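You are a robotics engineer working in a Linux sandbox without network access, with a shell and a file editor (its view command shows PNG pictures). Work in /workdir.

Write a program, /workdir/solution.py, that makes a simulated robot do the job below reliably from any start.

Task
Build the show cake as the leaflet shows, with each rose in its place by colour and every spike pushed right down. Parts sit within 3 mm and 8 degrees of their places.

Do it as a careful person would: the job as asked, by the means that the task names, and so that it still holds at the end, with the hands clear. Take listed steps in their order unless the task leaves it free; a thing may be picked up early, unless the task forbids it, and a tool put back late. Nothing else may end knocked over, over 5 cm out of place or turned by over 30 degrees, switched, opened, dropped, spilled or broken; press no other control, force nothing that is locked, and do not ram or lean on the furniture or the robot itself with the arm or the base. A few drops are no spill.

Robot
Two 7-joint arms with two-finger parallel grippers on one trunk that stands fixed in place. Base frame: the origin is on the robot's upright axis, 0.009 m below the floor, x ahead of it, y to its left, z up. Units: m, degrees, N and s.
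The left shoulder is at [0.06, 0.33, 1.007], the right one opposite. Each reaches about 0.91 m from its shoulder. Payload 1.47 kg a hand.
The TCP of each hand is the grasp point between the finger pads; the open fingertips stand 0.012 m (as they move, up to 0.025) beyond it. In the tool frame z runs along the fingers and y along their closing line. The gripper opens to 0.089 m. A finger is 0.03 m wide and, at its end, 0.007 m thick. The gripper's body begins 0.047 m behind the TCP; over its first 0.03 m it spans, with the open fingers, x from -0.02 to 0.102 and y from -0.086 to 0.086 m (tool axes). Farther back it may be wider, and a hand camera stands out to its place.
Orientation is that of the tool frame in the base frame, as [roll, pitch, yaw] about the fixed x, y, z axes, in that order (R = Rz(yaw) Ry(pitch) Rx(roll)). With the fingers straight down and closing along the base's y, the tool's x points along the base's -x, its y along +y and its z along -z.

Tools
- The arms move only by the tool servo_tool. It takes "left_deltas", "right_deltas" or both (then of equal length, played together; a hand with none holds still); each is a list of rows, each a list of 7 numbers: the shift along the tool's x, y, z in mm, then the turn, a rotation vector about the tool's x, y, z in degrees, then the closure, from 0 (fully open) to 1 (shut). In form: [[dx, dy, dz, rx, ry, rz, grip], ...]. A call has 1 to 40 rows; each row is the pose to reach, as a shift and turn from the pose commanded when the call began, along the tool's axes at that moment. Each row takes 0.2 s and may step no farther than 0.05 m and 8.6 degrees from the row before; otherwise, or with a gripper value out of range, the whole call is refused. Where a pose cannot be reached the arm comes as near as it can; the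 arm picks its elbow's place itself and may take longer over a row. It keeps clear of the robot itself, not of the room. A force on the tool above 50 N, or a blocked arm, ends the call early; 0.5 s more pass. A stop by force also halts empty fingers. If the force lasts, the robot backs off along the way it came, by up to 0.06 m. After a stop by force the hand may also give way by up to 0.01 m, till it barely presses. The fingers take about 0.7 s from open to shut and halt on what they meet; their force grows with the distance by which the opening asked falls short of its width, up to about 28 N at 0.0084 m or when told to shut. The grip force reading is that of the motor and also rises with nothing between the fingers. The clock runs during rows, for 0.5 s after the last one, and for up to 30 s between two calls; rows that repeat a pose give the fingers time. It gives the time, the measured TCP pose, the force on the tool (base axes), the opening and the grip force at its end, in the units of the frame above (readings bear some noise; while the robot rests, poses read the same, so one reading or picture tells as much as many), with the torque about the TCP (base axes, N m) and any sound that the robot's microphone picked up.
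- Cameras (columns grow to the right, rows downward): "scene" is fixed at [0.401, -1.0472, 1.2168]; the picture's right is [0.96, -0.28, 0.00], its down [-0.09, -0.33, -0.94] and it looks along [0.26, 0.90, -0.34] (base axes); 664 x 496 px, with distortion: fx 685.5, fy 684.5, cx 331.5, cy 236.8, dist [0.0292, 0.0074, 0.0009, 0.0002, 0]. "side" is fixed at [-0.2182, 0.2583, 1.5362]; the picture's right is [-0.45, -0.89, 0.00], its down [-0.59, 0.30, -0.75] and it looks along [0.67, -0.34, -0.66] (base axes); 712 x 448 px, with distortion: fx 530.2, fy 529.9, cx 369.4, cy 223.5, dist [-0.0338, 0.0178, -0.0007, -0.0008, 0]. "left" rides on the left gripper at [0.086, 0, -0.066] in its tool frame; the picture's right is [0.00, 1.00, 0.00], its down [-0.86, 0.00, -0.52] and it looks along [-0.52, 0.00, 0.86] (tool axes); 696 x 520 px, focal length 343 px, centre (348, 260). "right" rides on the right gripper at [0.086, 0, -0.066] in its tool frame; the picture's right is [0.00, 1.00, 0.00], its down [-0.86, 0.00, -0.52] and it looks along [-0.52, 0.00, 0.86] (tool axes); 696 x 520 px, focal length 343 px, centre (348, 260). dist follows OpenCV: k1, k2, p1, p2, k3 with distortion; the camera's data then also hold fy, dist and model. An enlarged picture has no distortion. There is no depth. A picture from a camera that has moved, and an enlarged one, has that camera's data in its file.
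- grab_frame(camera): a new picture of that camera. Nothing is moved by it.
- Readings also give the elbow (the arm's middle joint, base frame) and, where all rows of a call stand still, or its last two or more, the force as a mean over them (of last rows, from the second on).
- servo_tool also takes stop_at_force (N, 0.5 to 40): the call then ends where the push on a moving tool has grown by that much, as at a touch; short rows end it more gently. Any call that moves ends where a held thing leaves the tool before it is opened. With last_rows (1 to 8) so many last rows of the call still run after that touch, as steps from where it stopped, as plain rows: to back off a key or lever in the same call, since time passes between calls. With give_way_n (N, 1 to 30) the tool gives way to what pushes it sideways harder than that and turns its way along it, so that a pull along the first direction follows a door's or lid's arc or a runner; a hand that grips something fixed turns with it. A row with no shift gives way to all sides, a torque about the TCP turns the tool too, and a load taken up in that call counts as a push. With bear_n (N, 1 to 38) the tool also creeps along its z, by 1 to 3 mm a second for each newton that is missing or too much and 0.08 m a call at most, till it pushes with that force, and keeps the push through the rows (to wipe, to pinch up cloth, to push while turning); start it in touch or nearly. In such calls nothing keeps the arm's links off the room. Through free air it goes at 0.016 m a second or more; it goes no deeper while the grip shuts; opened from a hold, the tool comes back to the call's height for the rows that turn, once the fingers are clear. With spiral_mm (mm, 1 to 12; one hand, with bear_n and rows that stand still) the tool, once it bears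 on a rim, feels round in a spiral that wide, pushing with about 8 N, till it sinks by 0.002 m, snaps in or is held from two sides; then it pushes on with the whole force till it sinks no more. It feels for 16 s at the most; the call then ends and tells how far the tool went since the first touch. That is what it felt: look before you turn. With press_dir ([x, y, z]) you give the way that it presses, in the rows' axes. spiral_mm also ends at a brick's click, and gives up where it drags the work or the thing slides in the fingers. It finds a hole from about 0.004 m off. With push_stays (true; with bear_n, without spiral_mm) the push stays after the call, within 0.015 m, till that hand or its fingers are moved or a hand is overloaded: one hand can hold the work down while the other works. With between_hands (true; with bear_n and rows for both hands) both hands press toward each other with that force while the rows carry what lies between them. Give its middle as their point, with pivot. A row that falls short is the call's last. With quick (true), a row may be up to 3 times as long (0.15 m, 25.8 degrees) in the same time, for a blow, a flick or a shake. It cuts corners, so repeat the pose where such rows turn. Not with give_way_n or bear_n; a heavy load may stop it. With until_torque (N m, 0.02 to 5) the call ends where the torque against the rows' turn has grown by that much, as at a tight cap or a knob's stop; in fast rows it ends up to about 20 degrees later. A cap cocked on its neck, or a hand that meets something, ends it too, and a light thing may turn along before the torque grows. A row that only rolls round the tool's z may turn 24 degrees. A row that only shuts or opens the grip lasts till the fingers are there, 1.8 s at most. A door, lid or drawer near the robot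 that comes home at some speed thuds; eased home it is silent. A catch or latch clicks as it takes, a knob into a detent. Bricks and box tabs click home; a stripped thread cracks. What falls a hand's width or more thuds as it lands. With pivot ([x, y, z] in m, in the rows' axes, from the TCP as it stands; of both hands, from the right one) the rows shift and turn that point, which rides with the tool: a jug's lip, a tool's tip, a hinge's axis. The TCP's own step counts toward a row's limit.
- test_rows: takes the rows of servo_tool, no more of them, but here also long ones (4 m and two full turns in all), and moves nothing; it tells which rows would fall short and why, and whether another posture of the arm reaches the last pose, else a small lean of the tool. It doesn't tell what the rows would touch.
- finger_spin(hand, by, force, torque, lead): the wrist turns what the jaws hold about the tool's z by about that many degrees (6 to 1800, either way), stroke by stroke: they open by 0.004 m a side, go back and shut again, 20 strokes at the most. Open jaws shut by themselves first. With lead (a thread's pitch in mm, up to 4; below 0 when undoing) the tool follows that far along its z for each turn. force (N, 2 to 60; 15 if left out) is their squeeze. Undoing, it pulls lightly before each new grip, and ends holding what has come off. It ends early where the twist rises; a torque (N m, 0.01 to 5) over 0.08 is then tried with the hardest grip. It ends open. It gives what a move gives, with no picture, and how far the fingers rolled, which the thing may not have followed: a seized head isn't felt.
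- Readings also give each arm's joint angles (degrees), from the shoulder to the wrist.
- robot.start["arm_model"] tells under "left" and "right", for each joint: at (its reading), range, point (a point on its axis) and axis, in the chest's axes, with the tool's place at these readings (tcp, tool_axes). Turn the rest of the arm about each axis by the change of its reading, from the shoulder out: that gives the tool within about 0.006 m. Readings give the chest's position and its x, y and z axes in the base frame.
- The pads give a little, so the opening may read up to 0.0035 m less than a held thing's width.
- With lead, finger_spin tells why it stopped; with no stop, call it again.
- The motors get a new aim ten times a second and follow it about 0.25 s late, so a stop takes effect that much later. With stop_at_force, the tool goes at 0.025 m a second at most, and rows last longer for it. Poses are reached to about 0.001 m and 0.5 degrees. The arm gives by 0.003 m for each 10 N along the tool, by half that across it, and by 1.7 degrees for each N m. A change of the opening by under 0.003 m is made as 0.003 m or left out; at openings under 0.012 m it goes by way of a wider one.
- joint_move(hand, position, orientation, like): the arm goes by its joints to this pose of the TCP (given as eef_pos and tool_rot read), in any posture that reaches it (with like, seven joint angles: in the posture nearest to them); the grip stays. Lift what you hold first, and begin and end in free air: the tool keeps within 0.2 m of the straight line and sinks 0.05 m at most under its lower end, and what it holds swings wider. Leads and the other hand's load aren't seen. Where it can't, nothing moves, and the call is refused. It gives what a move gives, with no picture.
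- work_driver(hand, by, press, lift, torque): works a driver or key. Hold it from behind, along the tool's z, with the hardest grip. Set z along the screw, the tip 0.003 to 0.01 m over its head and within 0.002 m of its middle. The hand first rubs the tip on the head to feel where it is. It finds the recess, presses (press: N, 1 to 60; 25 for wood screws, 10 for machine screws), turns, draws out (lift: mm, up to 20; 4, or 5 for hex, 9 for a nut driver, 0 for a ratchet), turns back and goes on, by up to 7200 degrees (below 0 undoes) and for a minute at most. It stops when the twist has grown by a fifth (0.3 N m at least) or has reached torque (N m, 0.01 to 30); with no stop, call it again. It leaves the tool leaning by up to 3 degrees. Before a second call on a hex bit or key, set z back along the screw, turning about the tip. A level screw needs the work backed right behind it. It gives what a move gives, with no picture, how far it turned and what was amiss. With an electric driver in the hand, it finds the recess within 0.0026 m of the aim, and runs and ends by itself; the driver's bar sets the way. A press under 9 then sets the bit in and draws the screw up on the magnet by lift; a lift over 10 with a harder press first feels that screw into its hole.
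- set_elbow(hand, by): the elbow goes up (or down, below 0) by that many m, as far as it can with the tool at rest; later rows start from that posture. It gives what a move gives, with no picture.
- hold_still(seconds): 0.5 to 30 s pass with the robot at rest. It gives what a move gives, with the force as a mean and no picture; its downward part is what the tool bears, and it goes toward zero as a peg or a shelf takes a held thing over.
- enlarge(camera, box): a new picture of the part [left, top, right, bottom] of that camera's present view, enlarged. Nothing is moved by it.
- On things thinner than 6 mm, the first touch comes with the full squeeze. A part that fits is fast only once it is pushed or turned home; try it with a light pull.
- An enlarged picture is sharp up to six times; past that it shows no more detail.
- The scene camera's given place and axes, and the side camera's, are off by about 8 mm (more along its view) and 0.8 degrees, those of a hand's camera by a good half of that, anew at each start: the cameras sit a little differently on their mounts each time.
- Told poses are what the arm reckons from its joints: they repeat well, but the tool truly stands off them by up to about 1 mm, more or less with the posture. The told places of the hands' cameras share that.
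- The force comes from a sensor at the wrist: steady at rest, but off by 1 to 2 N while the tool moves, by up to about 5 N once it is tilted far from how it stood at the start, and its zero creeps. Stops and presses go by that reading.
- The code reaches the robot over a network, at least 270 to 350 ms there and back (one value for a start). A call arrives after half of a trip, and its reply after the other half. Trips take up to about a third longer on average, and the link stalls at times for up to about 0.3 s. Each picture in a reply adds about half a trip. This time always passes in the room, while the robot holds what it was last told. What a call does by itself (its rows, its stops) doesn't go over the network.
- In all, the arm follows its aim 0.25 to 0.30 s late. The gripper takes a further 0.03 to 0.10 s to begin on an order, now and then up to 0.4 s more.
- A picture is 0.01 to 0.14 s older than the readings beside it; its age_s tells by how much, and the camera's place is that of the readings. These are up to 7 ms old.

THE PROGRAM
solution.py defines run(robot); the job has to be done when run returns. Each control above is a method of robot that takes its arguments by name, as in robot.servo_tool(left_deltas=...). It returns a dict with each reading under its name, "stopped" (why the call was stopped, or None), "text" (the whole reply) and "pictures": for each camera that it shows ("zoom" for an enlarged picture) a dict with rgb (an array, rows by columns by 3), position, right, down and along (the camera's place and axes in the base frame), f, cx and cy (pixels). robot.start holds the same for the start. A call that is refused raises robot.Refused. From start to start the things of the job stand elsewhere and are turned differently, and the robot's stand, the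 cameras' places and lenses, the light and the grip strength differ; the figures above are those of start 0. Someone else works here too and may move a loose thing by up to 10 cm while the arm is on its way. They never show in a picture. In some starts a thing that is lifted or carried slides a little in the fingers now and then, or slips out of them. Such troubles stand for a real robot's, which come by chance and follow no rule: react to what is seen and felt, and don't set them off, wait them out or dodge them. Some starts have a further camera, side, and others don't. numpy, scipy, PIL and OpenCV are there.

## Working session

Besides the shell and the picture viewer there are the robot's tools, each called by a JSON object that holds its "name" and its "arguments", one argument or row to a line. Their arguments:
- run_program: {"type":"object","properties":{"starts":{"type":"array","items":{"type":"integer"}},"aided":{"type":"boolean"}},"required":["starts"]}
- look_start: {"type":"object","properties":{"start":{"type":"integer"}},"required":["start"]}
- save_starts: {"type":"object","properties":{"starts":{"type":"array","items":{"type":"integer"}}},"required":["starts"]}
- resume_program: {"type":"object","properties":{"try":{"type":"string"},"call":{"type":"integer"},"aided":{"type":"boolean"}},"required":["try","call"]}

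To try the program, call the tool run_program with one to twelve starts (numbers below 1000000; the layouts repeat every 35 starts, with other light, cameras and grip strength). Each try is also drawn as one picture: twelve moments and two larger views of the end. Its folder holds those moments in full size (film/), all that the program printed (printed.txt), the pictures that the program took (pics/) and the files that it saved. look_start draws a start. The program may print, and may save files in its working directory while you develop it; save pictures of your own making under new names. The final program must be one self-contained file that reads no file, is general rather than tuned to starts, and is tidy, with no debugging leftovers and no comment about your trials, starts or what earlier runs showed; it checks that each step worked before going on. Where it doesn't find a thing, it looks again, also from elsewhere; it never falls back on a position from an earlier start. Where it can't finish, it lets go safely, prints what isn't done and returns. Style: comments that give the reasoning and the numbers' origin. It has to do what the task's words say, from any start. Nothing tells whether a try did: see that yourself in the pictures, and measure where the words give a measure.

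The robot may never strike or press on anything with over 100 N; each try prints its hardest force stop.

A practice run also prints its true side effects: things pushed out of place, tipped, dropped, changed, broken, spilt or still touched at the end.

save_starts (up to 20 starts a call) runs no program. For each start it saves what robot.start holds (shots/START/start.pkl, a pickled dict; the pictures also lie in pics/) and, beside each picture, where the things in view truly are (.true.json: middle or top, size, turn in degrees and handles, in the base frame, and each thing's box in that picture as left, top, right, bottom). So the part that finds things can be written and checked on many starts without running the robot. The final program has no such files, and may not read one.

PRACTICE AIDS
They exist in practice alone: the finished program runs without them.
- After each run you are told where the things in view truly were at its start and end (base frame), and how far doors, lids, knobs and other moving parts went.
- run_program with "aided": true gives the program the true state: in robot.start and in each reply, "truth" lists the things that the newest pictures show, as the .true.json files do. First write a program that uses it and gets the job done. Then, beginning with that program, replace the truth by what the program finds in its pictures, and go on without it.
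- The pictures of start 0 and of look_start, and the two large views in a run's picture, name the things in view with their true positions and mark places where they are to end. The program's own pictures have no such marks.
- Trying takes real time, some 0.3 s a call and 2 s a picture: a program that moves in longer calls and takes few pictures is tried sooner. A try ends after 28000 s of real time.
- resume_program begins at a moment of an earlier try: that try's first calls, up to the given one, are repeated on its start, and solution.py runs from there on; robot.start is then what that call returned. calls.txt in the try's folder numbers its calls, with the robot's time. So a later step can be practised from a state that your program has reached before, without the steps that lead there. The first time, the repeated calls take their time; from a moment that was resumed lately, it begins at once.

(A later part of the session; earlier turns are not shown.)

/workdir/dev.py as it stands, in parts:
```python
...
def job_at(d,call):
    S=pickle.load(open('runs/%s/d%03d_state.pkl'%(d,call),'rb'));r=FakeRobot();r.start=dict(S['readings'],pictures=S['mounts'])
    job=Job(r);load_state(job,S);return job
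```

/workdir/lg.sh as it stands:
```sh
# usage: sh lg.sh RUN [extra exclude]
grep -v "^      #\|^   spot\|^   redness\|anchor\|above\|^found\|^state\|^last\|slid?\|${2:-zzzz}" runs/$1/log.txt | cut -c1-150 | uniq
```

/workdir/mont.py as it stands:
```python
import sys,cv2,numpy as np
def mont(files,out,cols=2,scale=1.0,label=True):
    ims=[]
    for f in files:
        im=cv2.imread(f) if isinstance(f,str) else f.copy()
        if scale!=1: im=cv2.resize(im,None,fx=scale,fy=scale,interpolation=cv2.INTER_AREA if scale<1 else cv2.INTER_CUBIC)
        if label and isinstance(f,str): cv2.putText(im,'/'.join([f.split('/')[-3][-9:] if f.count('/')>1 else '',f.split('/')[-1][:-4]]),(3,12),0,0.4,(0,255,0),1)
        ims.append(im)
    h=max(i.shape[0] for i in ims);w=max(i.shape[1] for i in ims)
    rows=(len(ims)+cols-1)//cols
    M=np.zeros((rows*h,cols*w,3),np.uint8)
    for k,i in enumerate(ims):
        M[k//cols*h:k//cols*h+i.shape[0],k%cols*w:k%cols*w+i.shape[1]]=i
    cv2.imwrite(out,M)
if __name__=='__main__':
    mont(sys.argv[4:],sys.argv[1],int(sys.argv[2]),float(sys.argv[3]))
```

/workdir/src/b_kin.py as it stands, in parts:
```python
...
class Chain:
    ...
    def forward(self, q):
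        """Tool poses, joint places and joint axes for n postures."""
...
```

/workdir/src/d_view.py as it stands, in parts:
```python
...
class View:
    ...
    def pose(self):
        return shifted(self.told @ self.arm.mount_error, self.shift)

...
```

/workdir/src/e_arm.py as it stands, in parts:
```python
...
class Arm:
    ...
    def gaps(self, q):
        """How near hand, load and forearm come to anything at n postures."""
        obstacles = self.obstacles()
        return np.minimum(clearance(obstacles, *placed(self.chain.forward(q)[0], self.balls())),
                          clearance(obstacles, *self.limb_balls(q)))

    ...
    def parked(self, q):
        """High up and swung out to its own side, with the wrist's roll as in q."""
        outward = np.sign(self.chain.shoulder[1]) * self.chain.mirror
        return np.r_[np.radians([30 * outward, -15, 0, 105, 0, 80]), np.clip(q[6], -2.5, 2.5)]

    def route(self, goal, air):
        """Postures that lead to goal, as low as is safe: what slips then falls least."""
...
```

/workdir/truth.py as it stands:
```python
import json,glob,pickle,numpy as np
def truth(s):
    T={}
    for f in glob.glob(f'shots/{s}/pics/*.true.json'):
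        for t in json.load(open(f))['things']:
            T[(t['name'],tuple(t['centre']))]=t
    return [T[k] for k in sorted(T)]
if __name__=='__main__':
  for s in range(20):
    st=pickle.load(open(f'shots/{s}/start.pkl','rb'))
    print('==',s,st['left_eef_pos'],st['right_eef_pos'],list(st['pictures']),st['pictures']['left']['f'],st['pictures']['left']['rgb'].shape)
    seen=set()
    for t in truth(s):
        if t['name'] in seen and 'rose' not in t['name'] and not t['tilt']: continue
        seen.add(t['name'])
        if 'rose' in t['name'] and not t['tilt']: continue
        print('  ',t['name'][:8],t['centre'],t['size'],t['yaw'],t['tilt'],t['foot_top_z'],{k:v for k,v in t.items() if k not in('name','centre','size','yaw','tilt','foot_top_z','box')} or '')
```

```bash
cd /workdir && ls && sh lg.sh 031_start111 | tail -70
```

```text
build.sh
crop.py
dev.py
e1.py
exp
final.sh
hs.py
lg.sh
lint.py
mont.py
o1.txt
o2.txt
old
pics
rep.py
resume.sh
runs
shots
solution.py
src
st.py
start0
t.py
t1.py
t2.py
t3.py
t4.py
t5.py
tf.py
truth.py
v
True
calibration [514.1 -63.7 721.7] [-77.9 1.0] 0.52 141 [0.0 -0.5 0.5 0.2 -0.2 1.9] [-0.2 0.0 -0.8 1.8 0.6 -0.3]
cake 0.79
leaflet [0.742 0.199 0.722] 169 312.24 703.60 38.65
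inspect @77 yellow rose r:0.74/110 r:0.76/128 [1.4 -0.0 -1.8] 6.18 2.77
plan rose 3 (yellow rose) right [0.481 -0.407 0.741] tilt0 cost 0.58 beta0 lean0 open 40.58
lost @92 yellow rose l:0.64/17
held @98 yellow rose r:0.93/105 l:0.55/4 l:0.84/56 [-0.6 -1.5 1.2] 0.59 -0.00
   depth 16.51 of 16.05 [-0.0 -0.6] 4 [0.5 -0.6 0.5]
check @106 yellow rose r:0.95/92 l:0.88/99 [0.4 0.4 -1.5] 0.11 0.00
refused joint_move was refused: it found no way there; nothing moved
SETBACK the left arm finds no way out
refused joint_move was refused: it found no way there; nothing moved
SETBACK the left arm finds no way out
refused joint_move was refused: it found no way there; nothing moved
SETBACK the left arm finds no way out
refused joint_move was refused: it found no way there; nothing moved
SETBACK the left arm finds no way out
refused joint_move was refused: it found no way there; nothing moved
SETBACK the left arm finds no way out
refused joint_move was refused: it found no way there; nothing moved
SETBACK the left arm finds no way out
refused joint_move was refused: it found no way there; nothing moved
SETBACK the left arm finds no way out
refused joint_move was refused: it found no way there; nothing moved
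SETBACK the left arm finds no way out
refused joint_move was refused: it found no way there; nothing moved
SETBACK the left arm finds no way out
refused joint_move was refused: it found no way there; nothing moved
SETBACK the left arm finds no way out
refused joint_move was refused: it found no way there; nothing moved
SETBACK the left arm finds no way out
refused joint_move was refused: it found no way there; nothing moved
```

```bash
cd /workdir && cat src/e_arm.py
```

```text
# --------------------------------------------------------------------- arm

TOUCH = 4  # N: over the force sensor's noise, under the 7 N that dent the cake


class Arm:
    """One arm with its gripper and camera."""

    def __init__(self, robot, side, readings, table):
        self.robot, self.side = robot, side
        self.readings = readings  # the newest of each reading, shared by both arms
        self.table = table
        self.chain = Chain(robot.start, side)
        self.other = None
        self.held = None  # the thing in the fingers, posed in the tool frame
        self.held_width = 0.0
        self.closure = 0.0
        self.failed_poses = []  # of the tool: other ways are tried before these again
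        self.mount = inverse(self.chain.tool) @ camera_pose(robot.start['pictures'][side])
        self.mount_error = np.eye(4)
        self.icing = {}  # its colour in wide and in enlarged pictures

    def read(self, name):
        return np.array(self.readings[f'{self.side}_{name}'])

    @property
    def pose(self):
        axes = Rotation.from_euler('xyz', self.read('tool_rot'), degrees=True).as_matrix()
        return frame(self.read('eef_pos'), axes)

    @property
    def joints(self):
        return np.radians(self.read('joint angles'))

    @property
    def opening(self):
        return float(self.read('grip_width'))

    @property
    def camera(self):
        """The camera's pose in the tool frame."""
        return self.mount @ self.mount_error

    @property
    def carried(self):
        return self.held.posed(self.pose @ self.held.pose)

    def hand(self):
        return Thing(hand_shape(round(self.opening / MM)), self.pose)

    def call(self, name, **arguments):
        try:
            reply = getattr(self.robot, name)(**arguments)
        except self.robot.Refused as refusal:
            raise Refusal(f'{name} was refused: {refusal}')
        self.readings.update(reply)
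        trace_call(self, name, arguments, reply)
        for arm in (self, self.other):
            if arm.held and arm.opening < arm.held_width / 2:
                lost, arm.held = arm.held.shape.name, None
                raise Surprise(f'the {lost} has left the {arm.side} hand')
        return reply

    # Short, straight moves.

    def rows(self, rows, **options):
        deltas = np.array(rows, float).tolist()
        return self.call('servo_tool', **{f'{self.side}_deltas': deltas}, **options)

    def slide_to(self, goal, step=15 * MM, **options):
        """Straight to a pose, with that much way in each row."""
        change = inverse(self.pose) @ goal
        way, swing = change[:3, 3], Rotation.from_matrix(change[:3, :3]).as_rotvec(degrees=True)
        count = int(np.clip(np.ceil(max(norm(way) / step, norm(swing) / 5)), 1, 40))
        stages = np.arange(1, count + 1) / count
        return self.rows([[*k * way / MM, *k * swing, self.closure] for k in stages], **options)

    def slide(self, by, step=15 * MM, **options):
        return self.slide_to(shifted(self.pose, by), step, **options)

    def set_opening(self, opening, rows=1):
        """Open or shut the fingers; more rows make that slower."""
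        before, self.closure = self.closure, np.clip(1 - opening / FULL_OPENING, 0, 1)
        closures = [*np.linspace(before, self.closure, rows + 1)[1:], self.closure]
        self.rows([[0] * 6 + [closure] for closure in closures])

    def weigh(self):
        """What the hand bears (N), but for the sensor's zero."""
        self.call('hold_still', seconds=1)
        return -self.read('ft_force')[2]

    # Long moves, by the joints.

    def balls(self):
        """The hand and its load, in the tool frame."""
        hand = hand_balls(self.opening)
        return np.r_[hand, self.held.balls()] if self.held else hand

    def limb_balls(self, q):
        """Forearm and wrist at n postures."""
        points = self.chain.forward(q)[1]
        t = np.linspace(0, 1, 7)[:, None]
        return points[:, 3:4] * (1 - t) + points[:, 5:6] * t, np.full(7, 0.065)

    def column(self):
        return rod(self.chain.shoulder - 0.4 * UP, self.chain.shoulder, 0.075)

    def links(self, q):
        """This arm at a posture, for the other one to keep clear of."""
        (pose,), (points,), _ = self.chain.forward(q)
        rods = [((0, 0, -0.25), (0, 0, -0.1), 0.07), ((0, 0, -0.1), (0.09, 0, -0.073), 0.022)]
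        return ([self.column(), rod(points[0], points[3], 0.08), rod(points[3], points[5], 0.08)]
                + [rod(apply(pose, a), apply(pose, b), radius) for a, b, radius in rods])

    def obstacles(self):
        other = self.other
        return [*self.table.obstacles(), self.column(), *other.links(other.joints), other.hand(),
                *([other.carried] if other.held else [])]

    def gaps(self, q):
        """How near hand, load and forearm come to anything at n postures."""
        obstacles = self.obstacles()
        return np.minimum(clearance(obstacles, *placed(self.chain.forward(q)[0], self.balls())),
                          clearance(obstacles, *self.limb_balls(q)))

    def raised(self, q, height):
        """A posture like q with the TCP at that height, drawn in as far as the reach needs."""
        pose = self.chain.forward(q)[0][0]
        if pose[2, 3] > height - 5 * MM:
            return [q]
        inward = unit((self.chain.shoulder - pose[:3, 3]) * [1, 1, 0])
        poses = [shifted(pose, (height - pose[2, 3]) * UP + k * inward)
                 for k in (0, 0.02, 0.05, 0.09, -0.05, 0.15, 0.22)]
        found, arrived = self.chain.solve(poses, q)
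        return list(found[arrived][:1])

    def parked(self, q):
        """High up and swung out to its own side, with the wrist's roll as in q."""
        outward = np.sign(self.chain.shoulder[1]) * self.chain.mirror
        return np.r_[np.radians([30 * outward, -15, 0, 105, 0, 80]), np.clip(q[6], -2.5, 2.5)]

    def route(self, goal, air):
        """Postures that lead to goal, as low as is safe: what slips then falls least."""
        start = self.joints
        poses, end_gaps = self.chain.forward([start, goal])[0], self.gaps([start, goal])
        ends = poses[:, :3, 3]

        def safe(a, b):
            q = np.linspace(a, b, int(np.abs(b - a) @ [50, 50, 30, 40, 25, 25, 10]) + 3)
            away = norm(self.chain.forward(q)[0][:, None, :3, 3] - ends)
            # Less air will do only near an end that is itself closer to something.
            wanted = np.minimum(air, (end_gaps - 2 * MM + 0.1 * away).min(1))
            return np.all(self.gaps(q) >= wanted)

        centres, radii = placed(poses, self.balls())
        hanging = np.max(ends[:, 2:] - centres[..., 2] + radii)
        lowest = max(ends[:, 2].min(), self.table.skyline(*ends) + hanging)
        aside = [self.parked(start), self.parked(goal)]
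        tucked = [np.r_[q[0], high[1:]] for q, high in zip((start, goal), aside)]
        heights = lowest + np.array([0, 0.03, 0.06, 0.1, 0.15, 0.22, 0.3])
        for middle, height in itertools.product(([], tucked, aside), heights):
            path = [start, *self.raised(start, height), *middle, *self.raised(goal, height), goal]
            legs = [(a, b) for a, b in zip(path, path[1:]) if np.abs(a - b).max() > 1e-6]
            if all(safe(a, b) for a, b in legs):
                return [b for _, b in legs]
        return None

    def feel_to(self, q):
        """Go straight to a nearby posture, or back if anything resists. Tell whether it arrived."""
        start, (before, after) = self.pose, self.chain.forward([self.joints, q])[0]
        if self.slide_to(after @ inverse(before) @ start, 4 * MM, stop_at_force=TOUCH)['stopped']:
            self.slide_to(start, 6 * MM)
            return False
        return True

    def swing_to(self, q, splits=2):
        pose = self.chain.forward(q)[0][0]
        change = pose - self.pose
        if self.held and change[2, 3] < -0.01 and np.abs(change[:3, :3]).max() < 0.02:
            # A load goes down among things by feel.
            if not self.feel_to(q):
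                raise Surprise(f'something is in the way of the {self.held.shape.name}')
            return
        angles = Rotation.from_matrix(pose[:3, :3]).as_euler('xyz', degrees=True)
        try:
            reply = self.call('joint_move', hand=self.side, position=pose[:3, 3].tolist(),
                              orientation=angles.tolist(), like=np.degrees(q).tolist())
        except Refusal:
            if not splits:
                raise
            # The robot refuses a wide arc, but takes the same way in halves.
            self.swing_to((self.joints + q) / 2, splits - 1)
            self.swing_to(q, splits - 1)
            return
        if reply['stopped']:
            raise Surprise(f'the {self.side} arm was stopped: {reply["stopped"]}')

    def edge_away(self):
        """From a tight spot, take a short step to where there is more room. Tell whether it did."""
        here, gap = self.chain.forward(self.joints)[0][0], self.gaps(self.joints)[0]
        if gap > 0.015:
            return False
        # Mostly upward, and with a lean: a stretched arm gets no higher without one.
        mean, spread = (0, 0, 0.02, 0, 0, 0), (0.01, 0.01, 0.02, 0.15, 0.15, 0.1)
        steps = np.random.default_rng(0).normal(mean, spread, (600, 6))
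        ways = [frame(here[:3, 3]) @ twist(k * steps) @ frame(axes=here[:3, :3])
                for k in np.linspace(0.1, 1, 10)]
        least = np.min([clearance(self.obstacles(), *placed(way, self.balls())) for way in ways], 0)
        ends, arrived = self.chain.solve(ways[-1], self.joints)
        gains = np.where(arrived & (least > min(gap, 3 * MM) - MM / 2), self.gaps(ends) - gap, 0)
        return gains.max() > 2 * MM and self.feel_to(ends[np.argmax(gains)])

    def travel_to(self, q, air=0.02):
        """Go to a posture if there is a clear way, and tell whether there was."""
        route = self.route(q, air)
        if route is None and self.edge_away():
            route = self.route(q, air)
        try:
            for stop in route or []:
                self.swing_to(stop)
        except Refusal:
            trace('refused', __import__('sys').exc_info()[1])
            return False
        return route is not None

    def choose(self, poses, costs, gap=0.025):
        """The postures for those of the poses that are in reach and clear, best first."""
        order = np.argsort(costs)
        for batch in np.array_split(order, len(order) // 600 + 1):
            q, arrived = self.chain.solve(np.asarray(poses)[batch])
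            totals = costs[batch] + self.chain.strain(q) + 0.1 * np.abs(q - self.joints).max(1)
            yield from (q[i] for i in np.argsort(totals) if arrived[i] and self.gaps(q[i])[0] > gap)

    def travel_to_any(self, postures):
        """Go to the first posture that has a clear way to it, or else a narrow one; tell which."""
        blocked = {}
        for i, q in enumerate(postures):
            if all(np.abs(q - other).max() > 0.06 * len(blocked) for other in blocked.values()):
                if self.travel_to(q):
                    return i
                blocked[i] = q
        for i, q in blocked.items():
            if self.travel_to(q, 6 * MM):
                return i
        raise Setback(f'the {self.side} arm finds no clear way')

    def park(self):
        """Get out of the way, after the other arm if that bars it. At worst, less air will do."""
        for air, arm in itertools.product((0.02, 0.02, 0.01, 0.002), (self, self.other)):
            goal = arm.parked(arm.joints)
            if (np.abs(goal - arm.joints).max() < 0.1 or arm.travel_to(goal, air)) and arm is self:
                return
        raise Setback(f'the {self.side} arm finds no way out')

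    def get_ready(self, opening):
        """Have the table to itself, and set the empty fingers where they have room to move."""
        self.other.park()
        sweep = hand_balls(*np.linspace(self.opening, opening, 6))
        if clearance(self.obstacles(), *placed(self.pose, sweep))[0] < 8 * MM:
            self.park()
        self.set_opening(opening)

    # Looking.

    def aim(self, target, rays, costs, distances):
        """Put the camera on the cheapest of the rays from target that it can get to."""
        # The target goes 13 degrees above the picture's middle, clear of the fingers.
        rolls = turn('z', np.arange(0, 360, 45)) @ turn('x', -13) @ inverse(self.camera)
        poses = np.concatenate([along(target + ray * distance, -ray) @ rolls
                                for ray in rays for distance in distances])
        costs = np.repeat(np.add.outer(costs, 2 * np.array(distances)), len(rolls))
        self.travel_to_any(self.choose(poses, costs + (angle(poses[:, :3, 2], -UP) / 110) ** 2))

    def picture(self):
        return View(self.call('grab_frame', camera=self.side)['pictures'][self.side], self, 'wide')

    def outlook(self):
        """The camera as it stands now, to tell what a picture would show."""
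        view = View(self.robot.start['pictures'][self.side], self, 'wide')
        view.told = self.pose @ self.mount
        return view

    def close_up(self, target, radius):
        """An enlarged picture of the ball round target."""
        wide = self.outlook()
        # Past six times an enlargement shows no more detail.
        share = np.clip(radius * wide.pixels_per_metre(target) / wide.extent[1], 1 / 12, 0.49)
        half = share * wide.extent
        middle = np.clip(wide.project(target), half, wide.extent - half)
        area = [int(round(x)) for x in (*(middle - half), *(middle + half))]
        reply = self.call('enlarge', camera=self.side, box=area)
        return View(reply['pictures']['zoom'], self, 'zoom')
```

```bash
cd /workdir && sed -n 95,135p runs/031_start111/calls.txt | cut -c1-330; grep -n "" runs/031_start111/log.txt | sed -n 1,400p | grep -n -i -A12 "check @106" | cut -c1-300; ls runs/031_start111
```

```text
95 181.7 s joint_move
96 182.0 s enlarge
97 186.4 s joint_move
98 186.7 s enlarge
99 189.2 s servo_tool
100 190.5 s servo_tool
101 192.3 s hold_still
102 197.0 s servo_tool
103 198.9 s servo_tool
104 201.2 s servo_tool
105 201.5 s enlarge
106 202.1 s enlarge
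117:117:check @106 yellow rose r:0.95/92 l:0.88/99 [0.4 0.4 -1.5] 0.11 0.00
118-118:state @106
119-119:refused joint_move was refused: it found no way there; nothing moved
120-120:refused joint_move was refused: it found no way there; nothing moved
121-121:refused joint_move was refused: it found no way there; nothing moved
122-122:refused joint_move was refused: it found no way there; nothing moved
123-123:SETBACK the left arm finds no way out
124-124:state @106
125-125:refused joint_move was refused: it found no way there; nothing moved
126-126:refused joint_move was refused: it found no way there; nothing moved
127-127:refused joint_move was refused: it found no way there; nothing moved
128-128:refused joint_move was refused: it found no way there; nothing moved
129-129:SETBACK the left arm finds no way out
calls.txt
d000_state.pkl
d072_survey.pkl
d077_inspect.pkl
d082_last.pkl
d092_lost.pkl
d098_held.pkl
d106_check.pkl
d106_state.pkl
film
film.png
log.txt
o072_survey0.jpg
o072_survey1.jpg
o072_survey10.jpg
o072_survey11.jpg
o072_survey12.jpg
o072_survey13.jpg
o072_survey14.jpg
o072_survey2.jpg
o072_survey3.jpg
o072_survey4.jpg
o072_survey5.jpg
o072_survey6.jpg
o072_survey7.jpg
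o072_survey8.jpg
o072_survey9.jpg
o077_inspect0.jpg
o077_inspect1.jpg
o082_last0.jpg
o092_lost0.jpg
o098_held0.jpg
o098_held1.jpg
o098_held2.jpg
o106_check0.jpg
o106_check1.jpg
pics
printed.txt
solution.py
```

```bash
cd /workdir && cat dev.py exp/dbg.py src/b_kin.py
```

```text
import glob,os,sys,json,types
for _f in sorted(glob.glob('/workdir/src/[a-z]_*.py')): exec(compile(open(_f).read(),_f,'exec'))
exec(open('/workdir/exp/dbg.py').read())
from mont import mont
from truth import truth
def trace(*a):
    if os.environ.get('TR'): print(*map(fmt,a))
class FakeArm:
    def __init__(s,err=None): s.mount_error=np.eye(4) if err is None else err; s.icing={'wide':np.array([150.,162,165]),'zoom':np.array([150.,162,165])}
KINDS={k.name:k for k in (PINK_ROSE,RED_ROSE,YELLOW_ROSE,PILLAR,CANDLE,HEART,SMALL_TIER,LARGE_TIER,BLOCK,RACK)}
def unplain(x):
    if isinstance(x,tuple) and x and x[0]=='VIEW':
        d=dict(x[1]);v=View.__new__(View);pose=d.pop('pose');v.__dict__.update(d);v.rgb=cv2.imdecode(v.rgb,1)
        v.extent=np.array(v.rgb.shape[1::-1]);v.shift=np.zeros(3);v.arm=FakeArm(inverse(v.told)@pose)
        if 'icing' in d: v.arm.icing=d['icing'];v.hands=[Thing(hand_shape(o),p) for o,p in d['hands']]
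        else: v.lens='zoom' if 'side' not in d and v.f>500 else 'wide';v.hands=[Thing(hand_shape(round(v.opening/MM)),v.tool)]
        return v
    if isinstance(x,tuple) and x and x[0]=='THING': return Thing(KINDS[x[1]] if isinstance(x[1],str) else Shape([Piece(None,c/MM) for c in x[1]]),x[2],x[3])
    if isinstance(x,dict):return {k:unplain(v) for k,v in x.items()}
    if isinstance(x,list):return [unplain(v) for v in x]
    return x
def data(d,f='data'):
    D=unplain(pickle.load(open(f'{d}/{f}.pkl','rb')))
    if isinstance(D,dict) and 'err' in D:
        ic=apply(D['pose'],ring(.04,range(0,360,20),.087*D['s']))
        for side in('left','right'):
            for lens,V in(('zoom',D['cal'][side]),('wide',[v for v in D['survey'] if v.side==side])):
                c=np.median(np.concatenate([sample(v.rgb,v.project(ic))[v.shows(ic)&~hidden(ic,v.eye,v.hands)] for v in V]),0)
                for v in V: v.lens=lens;v.arm.icing[lens]=c
    return D
def bgr(v): return np.ascontiguousarray(v.rgb[...,::-1])
def draw(v,things,others=(),scale=1,im=None,col=(0,255,0)):
    if im is None: im=cv2.resize(bgr(v),None,fx=scale,fy=scale,interpolation=cv2.INTER_CUBIC)
    for t in things:
        if not any(p.colour for p in t.shape.pieces):
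            for p in t.shape.pieces: cv2.polylines(im,[cv2.convexHull(np.clip(v.project(t.at(p.corners))*scale,-9e3,9e3).astype(np.int32))],1,(255,0,0))
            continue
        o=Outline(v,[t],[x for x in others if x is not t])
        for p in (v.project(o.points)+.5)*scale-.5: cv2.circle(im,tuple((p*16).round().astype(int)),14,col,-1,cv2.LINE_AA,4)
    return im
def true_things(n,s):
    out=[];T=truth(n%35);tb=[t for t in T if 'large' in t['name']][0]['foot_top_z'][0]
    for t in T:
        k=[k for nm,k in KINDS.items() if all(w in t['name'] for w in nm.split())][0]
        th=Thing(k,level([*t['centre'],t['yaw']])@frame(-s*k.middle),s);th.true=t;out.append(th)
    return out
class FakeRobot:
    class Refused(Exception): pass
def arms_for(n,table):
    r=FakeRobot();r.start=pickle.load(open(f'/workdir/shots/{n%35}/start.pkl','rb'));rd=dict(r.start)
    L,R=Arm(r,'left',rd,table),Arm(r,'right',rd,table);L.other,R.other=R,L
    return L,R
def gdesc(p,part):
    if not p: return 'NONE'
    g=p.grasp.pose;return '%s %.1f b%d lean%d'%(p.arm.side[0],p.cost,round(angle(g[:3,2],-UP)),angle(p.tool[:3,2],-UP))
def surveys(pat='*'):
    """(label, n, views, cake, seated dict)"""
    for f in sorted(glob.glob(f'runs/{pat}/data.pkl')+glob.glob(f'runs/{pat}/d*_survey.pkl')):
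        d,b=os.path.split(f);n=int(d.split('start')[1])
        if int(d.split('/')[1][:3])<8: continue
        D=data(d,b[:-4])
        if 'survey' in D:
            if D['survey']: yield d[5:],n,D['survey'],Thing(LARGE_TIER,D['pose'],D['s']),{}
        elif 'cake' in D: yield d[5:]+'/'+b[:4],n,D['views'],D['cake'],{[p for p in PLACES if p.name==nm][0]:t for nm,t in zip(D['places'],D['seated'])}
def holders(n,cake):
    s=cake.size;TT=true_things(n,s);out=[]
    cd=[t for t in TT if t.shape is CANDLE];m=np.mean([t.middle for t in cd],0)
    if len(cd)==4: out.append(Thing(BLOCK,level([*m[:2],cake.pose[2,3],cd[0].true['yaw']])@frame((0,-.055*s,0)),s))
    cd=[t for t in TT if t.shape in(PILLAR,HEART)];m=np.mean([t.middle for t in cd],0)
    if len(cd)==5: out.append(Thing(RACK,level([*m[:2],cake.pose[2,3],cd[0].true['yaw']]),s))
    return out
def job_at(d,call):
    S=pickle.load(open('runs/%s/d%03d_state.pkl'%(d,call),'rb'));r=FakeRobot();r.start=dict(S['readings'],pictures=S['mounts'])
    job=Job(r);load_state(job,S);return job


import pickle, time
np.set_printoptions(precision=3,suppress=True,linewidth=250)
LOG=None;COUNT=[0];T0=time.time()
def fmt(x):
    if isinstance(x,(float,np.floating)): return '%.2f'%x
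    if isinstance(x,np.ndarray): return '['+' '.join(('%.3f' if abs(x).max()<1.3 and len(x)==3 and x[2]>.65 and x[0]>.15 else '%.1f')%v for v in x.ravel())+']'
    if isinstance(x,tuple): return '('+' '.join(map(fmt,x))+')'
    return str(x)
def trace(*a):
    global LOG
    if LOG is None: LOG=open('log.txt','w')
    print(*map(fmt,a),file=LOG,flush=True)
def trace_call(arm,name,args,reply):
    COUNT[0]+=1
    if name in('enlarge','grab_frame'): return
    trace('      #%d'%COUNT[0],'t%d/%d'%(arm.readings['time'],time.time()-T0),arm.side[0],name[:5],arm.pose[:3,3],'lean%d'%angle(arm.pose[:3,2],-UP),'w%.1f'%(arm.opening/MM),arm.read('ft_force'),('STOP '+reply['stopped'][:70]) if reply['stopped'] else '')
def trace_plan(name,p,part):
    if not p: return trace('plan',name,'NONE',part.middle,part.tilt)
    g=inverse(p.grasp.pose)
    trace('plan',name,p.arm.side,part.middle,'tilt%d'%part.tilt,'cost',p.cost,'beta%d'%np.degrees(np.arctan2(g[0,2],-g[2,2])),'lean%d'%angle(p.tool[:3,2],-UP),'open',p.opening/MM)
def plain(x):
    if isinstance(x,View):
        return ('VIEW',dict(rgb=cv2.imencode('.png',x.rgb,[cv2.IMWRITE_PNG_COMPRESSION,1])[1],f=x.f,centre=x.centre,told=x.told,pose=x.pose,lens=x.lens,icing=x.arm.icing,side=x.arm.side,hands=[(round(2*abs(h.shape.pieces[0].corners[:,1]).min()/MM),h.pose) for h in x.hands]))
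    if isinstance(x,Thing): return ('THING',x.shape.name if isinstance(x.shape,Kind) else [p.corners for p in x.shape.pieces],x.pose,x.size)
    if isinstance(x,dict):return {k:plain(v) for k,v in x.items()}
    if isinstance(x,(list,tuple)):return [plain(v) for v in x]
    return x
def trace_dump(name,**k): pickle.dump(plain(k),open('d%03d_%s.pkl'%(COUNT[0],name),'wb'))
def overlay(v,things,others=()):
    im=np.ascontiguousarray(v.rgb[...,::-1])
    for t in things:
        if not isinstance(t.shape,Kind):
            for p in t.shape.pieces: cv2.polylines(im,[cv2.convexHull(np.clip(v.project(t.at(p.corners)),-9e3,9e3).astype(np.int32))],1,(255,0,0))
            continue
        for p in v.project(Outline(v,[t],[x for x in others if x is not t]).points): cv2.circle(im,tuple(map(int,(p*16).round())),14 if v.lens=='wide' else 28,(0,255,0),-1,cv2.LINE_AA,4)
    return im
def trace_fit(name,views,things,others,*more):
    if name!='survey':
        trace(name,'@%d'%COUNT[0],things[-1].shape.name,*[(lambda a:'%s:%.2f/%d'%(v.arm.side[0],*a))(agreement(things[:1],[v],[o for o in others if o is not things[0]])) for v in views],*more)
        trace_dump(name,views=views,things=things,others=others)
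    for i,v in enumerate(views): cv2.imwrite('o%03d_%s%d.jpg'%(COUNT[0],name,i),overlay(v,things,others))
STATE=None
def trace_state(job):
    T=job.table;trace('state @%d'%COUNT[0])
    trace_dump('state',arms=[dict(mount_error=a.mount_error,icing=a.icing,closure=a.closure,held=a.held,held_width=a.held_width) for a in job.arms],
       table=dict(cake=T.cake,loose=T.loose,leaflet=T.leaflet,print_marks=T.print_marks,borne=T.borne),seated={p.name:t for p,t in T.seated.items()},count=COUNT[0],
       readings={k:v for k,v in job.left.readings.items() if k!='pictures'},mounts={a.side:dict(a.robot.start['pictures'][a.side],rgb=np.zeros(a.robot.start['pictures'][a.side]['rgb'].shape[:2]+(0,),np.uint8)) for a in job.arms})
def load_state(job,S):
    K={k.name:k for k in (PINK_ROSE,RED_ROSE,YELLOW_ROSE,PILLAR,CANDLE,HEART,SMALL_TIER,LARGE_TIER,BLOCK,RACK)}
    def un(x):
        if isinstance(x,tuple) and x and x[0]=='THING': return Thing(K[x[1]] if isinstance(x[1],str) else Shape([Piece(None,c/MM) for c in x[1]]),x[2],x[3])
        if isinstance(x,dict):return {k:un(v) for k,v in x.items()}
        if isinstance(x,list):return [un(v) for v in x]
        return x
    S=un(S)
    for a,d in zip(job.arms,S['arms']): a.__dict__.update(d)
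    job.table.__dict__.update(S['table']);job.table.unseen=[];job.table.seated={p:S['seated'][p.name] for p in PLACES if p.name in S['seated']};COUNT[0]=S['count']
def trace_resume(job):
    if STATE:
        import base64;load_state(job,pickle.loads(base64.b64decode(STATE)))
# -------------------------------------------------------------- kinematics

class Chain:
    """One arm's joints, from the model in robot.start.

    The controller follows rows by local steps and can end with a flipped wrist,
    so postures are chosen here and handed to joint_move.
    """

    def __init__(self, start, side):
        model = start['arm_model'][side]
        chest = frame(start['chest position'], np.array(start['chest axes']).T)
        self.at = np.radians(model['at'])
        self.ends = np.array(model['range']).T
        # Stay off the joints' ends, and off the straight elbow at 23 degrees.
        self.low, self.high = np.radians(self.ends + [[8], [-8]])
        self.low[3] = np.radians(42)
        self.points = apply(chest, model['point'])
        self.axes = unit(np.array(model['axis']) @ chest[:3, :3].T)
        tool_axes = Rotation.from_matrix(np.array(model['tool_axes']).T).as_matrix()
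        self.tool = chest @ frame(model['tcp'], tool_axes)
        self.shoulder = self.points[0]
        self.mirror = np.sign(self.axes[0, 2])  # the odd joints of one arm count the other way
        self.cross = np.array([np.cross(np.eye(3), a) for a in self.axes])

    def forward(self, q):
        """Tool poses, joint places and joint axes for n postures."""
        q = np.atleast_2d(q)
        rot, shift = np.tile(np.eye(3), (len(q), 1, 1)), np.zeros((len(q), 3))
        points, axes = [], []
        for d, point, axis, k in zip((q - self.at).T, self.points, self.axes, self.cross):
            points.append(rot @ point + shift)
            axes.append(rot @ axis)
            d = d[:, None, None]
            rot = rot @ (np.eye(3) + np.sin(d) * k + (1 - np.cos(d)) * (k @ k))
            shift = points[-1] - rot @ point
        moved = np.tile(np.eye(4), (len(q), 1, 1))
        moved[:, :3, :3], moved[:, :3, 3] = rot, shift
        return moved @ self.tool, np.stack(points, 1), np.stack(axes, 1)

    def natural(self, poses):
        """Elbow-up first guesses: the arm in the upright plane through the wrist."""
        out = heading(poses[:, :3, 3] - 0.1 * poses[:, :3, 2] - self.shoulder)
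        x, z = poses[:, :3, 0], poses[:, :3, 2]
        level_x = x + (z - UP) * (x[:, 2] / np.maximum(1 - z[:, 2], 1e-6))[:, None]
        q = np.tile(np.radians([0.0, 5, 0, 100, 0, 70, 0]), (len(poses), 1))
        q[:, 0] = self.mirror * np.radians(out)
        q[:, 6] = self.mirror * np.radians(wrap(out - heading(level_x)))
        return q

    def solve(self, poses, seed=None):
        """Postures for n tool poses by damped least squares, and which of them arrive."""
        poses = np.asarray(poses).reshape(-1, 4, 4)
        q = self.natural(poses) if seed is None else np.broadcast_to(seed, (len(poses), 7))
        rounds = 40 if seed is None else 16
        for i in range(rounds + 1):
            q = np.clip(q, self.low, self.high)
            now, points, axes = self.forward(q)
            rot = poses[:, :3, :3] @ now[:, :3, :3].transpose(0, 2, 1)
            error = np.c_[poses[:, :3, 3] - now[:, :3, 3],
                          0.3 * Rotation.from_matrix(rot).as_rotvec()]
            if i == rounds:
                return q, norm(error) < 0.7 * MM
            jac = np.concatenate([np.cross(axes, now[:, None, :3, 3] - points), 0.3 * axes], 2)
            # The spare joint is used to keep the upper arm and the forearm untwisted.
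            wish = -q * [0, 0, 0.3, 0, 0.1, 0, 0] * (seed is None and i < rounds - 12)
            free = np.ones_like(q)
            for _ in range(2):  # the second pass leaves out joints that push on an end
                j = jac * free[:, :, None]
                jt = j.transpose(0, 2, 1)
                rest = error[:, :, None] - jt @ wish[:, :, None]
                step = wish * free + (j @ np.linalg.solve(jt @ j + 1e-4 * np.eye(6), rest))[:, :, 0]
                free = 1.0 * ~((q <= self.low) & (step < 0) | (q >= self.high) & (step > 0))
            q = q + step / np.maximum(1, np.abs(step).max(1, keepdims=True) / 0.35)

    def strain(self, q):
        """How awkward postures are: 0 at ease, about 1 near an end or stretched."""
        d = np.degrees(np.atleast_2d(q))
        room = np.minimum(d - self.ends[0], self.ends[1] - d)
        return (np.sum(np.clip((25 - room) / 20, 0, None) ** 2, 1) * 0.5
                + np.clip((62 - d[:, 3]) / 20, 0, None) ** 2
                + (d[:, 2] / 90) ** 2 + (d[:, 4] / 150) ** 2)
```

```bash
cd /workdir && sed -n 100,118p runs/031_start111/log.txt | cut -c1-200; tail -5 runs/031_start111/calls.txt; cat > t4.py <<'E'
from dev import *
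job=job_at('031_start111',106)
for a in job.arms:
    print(a.side,np.degrees(a.joints).round(0),a.pose[:3,3],a.pose[:3,2], 'gap',a.gaps(a.joints))
    print(' ends',a.chain.ends.tolist())
    g=a.parked(a.joints);print(' goal',np.degrees(g).round(0))
    for air in (.02,.01,.002):
        r=a.route(g,air)
        print(' air',air,None if r is None else [(np.degrees(q).round(0).tolist(),a.chain.forward(q)[0][0][:3,3].round(3).tolist()) for q in r])
    print(' pts',a.chain.forward(a.joints)[1][0])
E
timeout 500 python3 t4.py
```

```text
      #94 t178/217 l joint [0.437 0.548 1.151] lean9 w88.7 [0.4 0.4 0.3] 
      #95 t181/220 l joint [0.261 0.023 1.049] lean32 w88.7 [0.6 0.4 0.1] 
   anchor left [-0.1 0.7 -0.8] 0.96 78
   slid? 69.44 (70.02 3.66) (70.02 3.66) (70.05 3.70)
      #97 t186/227 l joint [0.186 -0.128 1.005] lean44 w88.7 [0.3 0.6 0.2] 
   anchor left [-0.2 0.5 -0.1] 0.96 190
   slid? 107.18 (109.51 4.39) (109.51 4.39) (109.45 4.14)
held @98 yellow rose r:0.93/105 l:0.55/4 l:0.84/56 [-0.6 -1.5 1.2] 0.59 -0.00
      #99 t189/231 r servo [0.414 -0.083 0.860] lean0 w28.7 [-0.1 -0.4 0.3] 
      #100 t190/232 r servo [0.414 -0.083 0.857] lean0 w28.7 [0.1 -0.4 0.4] 
      #101 t192/234 r hold_ [0.415 -0.083 0.857] lean0 w28.7 [0.0 -0.2 0.5] 
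      #102 t197/238 r servo [0.414 -0.084 0.838] lean0 w28.7 [0.5 -0.6 0.5] 
   depth 16.51 of 16.05 [-0.0 -0.6] 4 [0.5 -0.6 0.5]
      #103 t198/240 r servo [0.414 -0.084 0.838] lean0 w36.8 [-0.1 -0.3 0.5] 
      #104 t201/241 r servo [0.413 -0.084 0.881] lean0 w36.8 [-0.1 -0.2 0.3] 
   anchor right [-0.3 0.6 0.3] 0.98 232
   anchor left [-0.1 0.4 -0.0] 0.96 200
check @106 yellow rose r:0.95/92 l:0.88/99 [0.4 0.4 -1.5] 0.11 0.00
state @106
102 197.0 s servo_tool
103 198.9 s servo_tool
104 201.2 s servo_tool
105 201.5 s enlarge
106 202.1 s enlarge
left [ 87.   4.   8. 113. -45.  79. -42.] [ 0.186 -0.128  1.005] [ 0.698  0.097 -0.709] gap [0.037]
 ends [[-175.0, -116.0, -175.0, -3.0, -175.0, -95.0, -175.0], [175.0, 118.0, 175.0, 181.0, 175.0, 178.0, 175.0]]
 goal [-30. -15.   0. 105.   0.  80. -42.]
 air 0.02 None
 air 0.01 None
 air 0.002 None
 pts [[ 0.06   0.33   1.007]
 [ 0.06   0.33   1.007]
 [ 0.061  0.308  1.299]
 [ 0.057  0.256  1.295]
 [ 0.03  -0.082  1.206]
 [ 0.03  -0.082  1.206]
 [ 0.081 -0.143  1.111]]
right [ 14.  -0.  21. 133.   1.  48. 142.] [ 0.413 -0.084  0.881] [-0.007  0.    -1.   ] gap [0.022]
 ends [[-175.0, -116.0, -175.0, -3.0, -175.0, -95.0, -175.0], [175.0, 118.0, 175.0, 181.0, 175.0, 178.0, 175.0]]
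 goal [-30. -15.   0. 105.   0.  80. 142.]
 air 0.02 [([-30.0, -15.0, 0.0, 105.0, 0.0, 80.0, 142.0], [0.437, -0.547, 1.151])]
 air 0.01 [([-30.0, -15.0, 0.0, 105.0, 0.0, 80.0, 142.0], [0.437, -0.547, 1.151])]
 air 0.002 [([-30.0, -15.0, 0.0, 105.0, 0.0, 80.0, 142.0], [0.437, -0.547, 1.151])]
 pts [[ 0.06  -0.33   1.007]
 [ 0.06  -0.33   1.007]
 [ 0.057 -0.33   1.3  ]
 [ 0.101 -0.3    1.3  ]
 [ 0.352 -0.126  1.128]
 [ 0.352 -0.126  1.128]
 [ 0.414 -0.083  1.031]]
```

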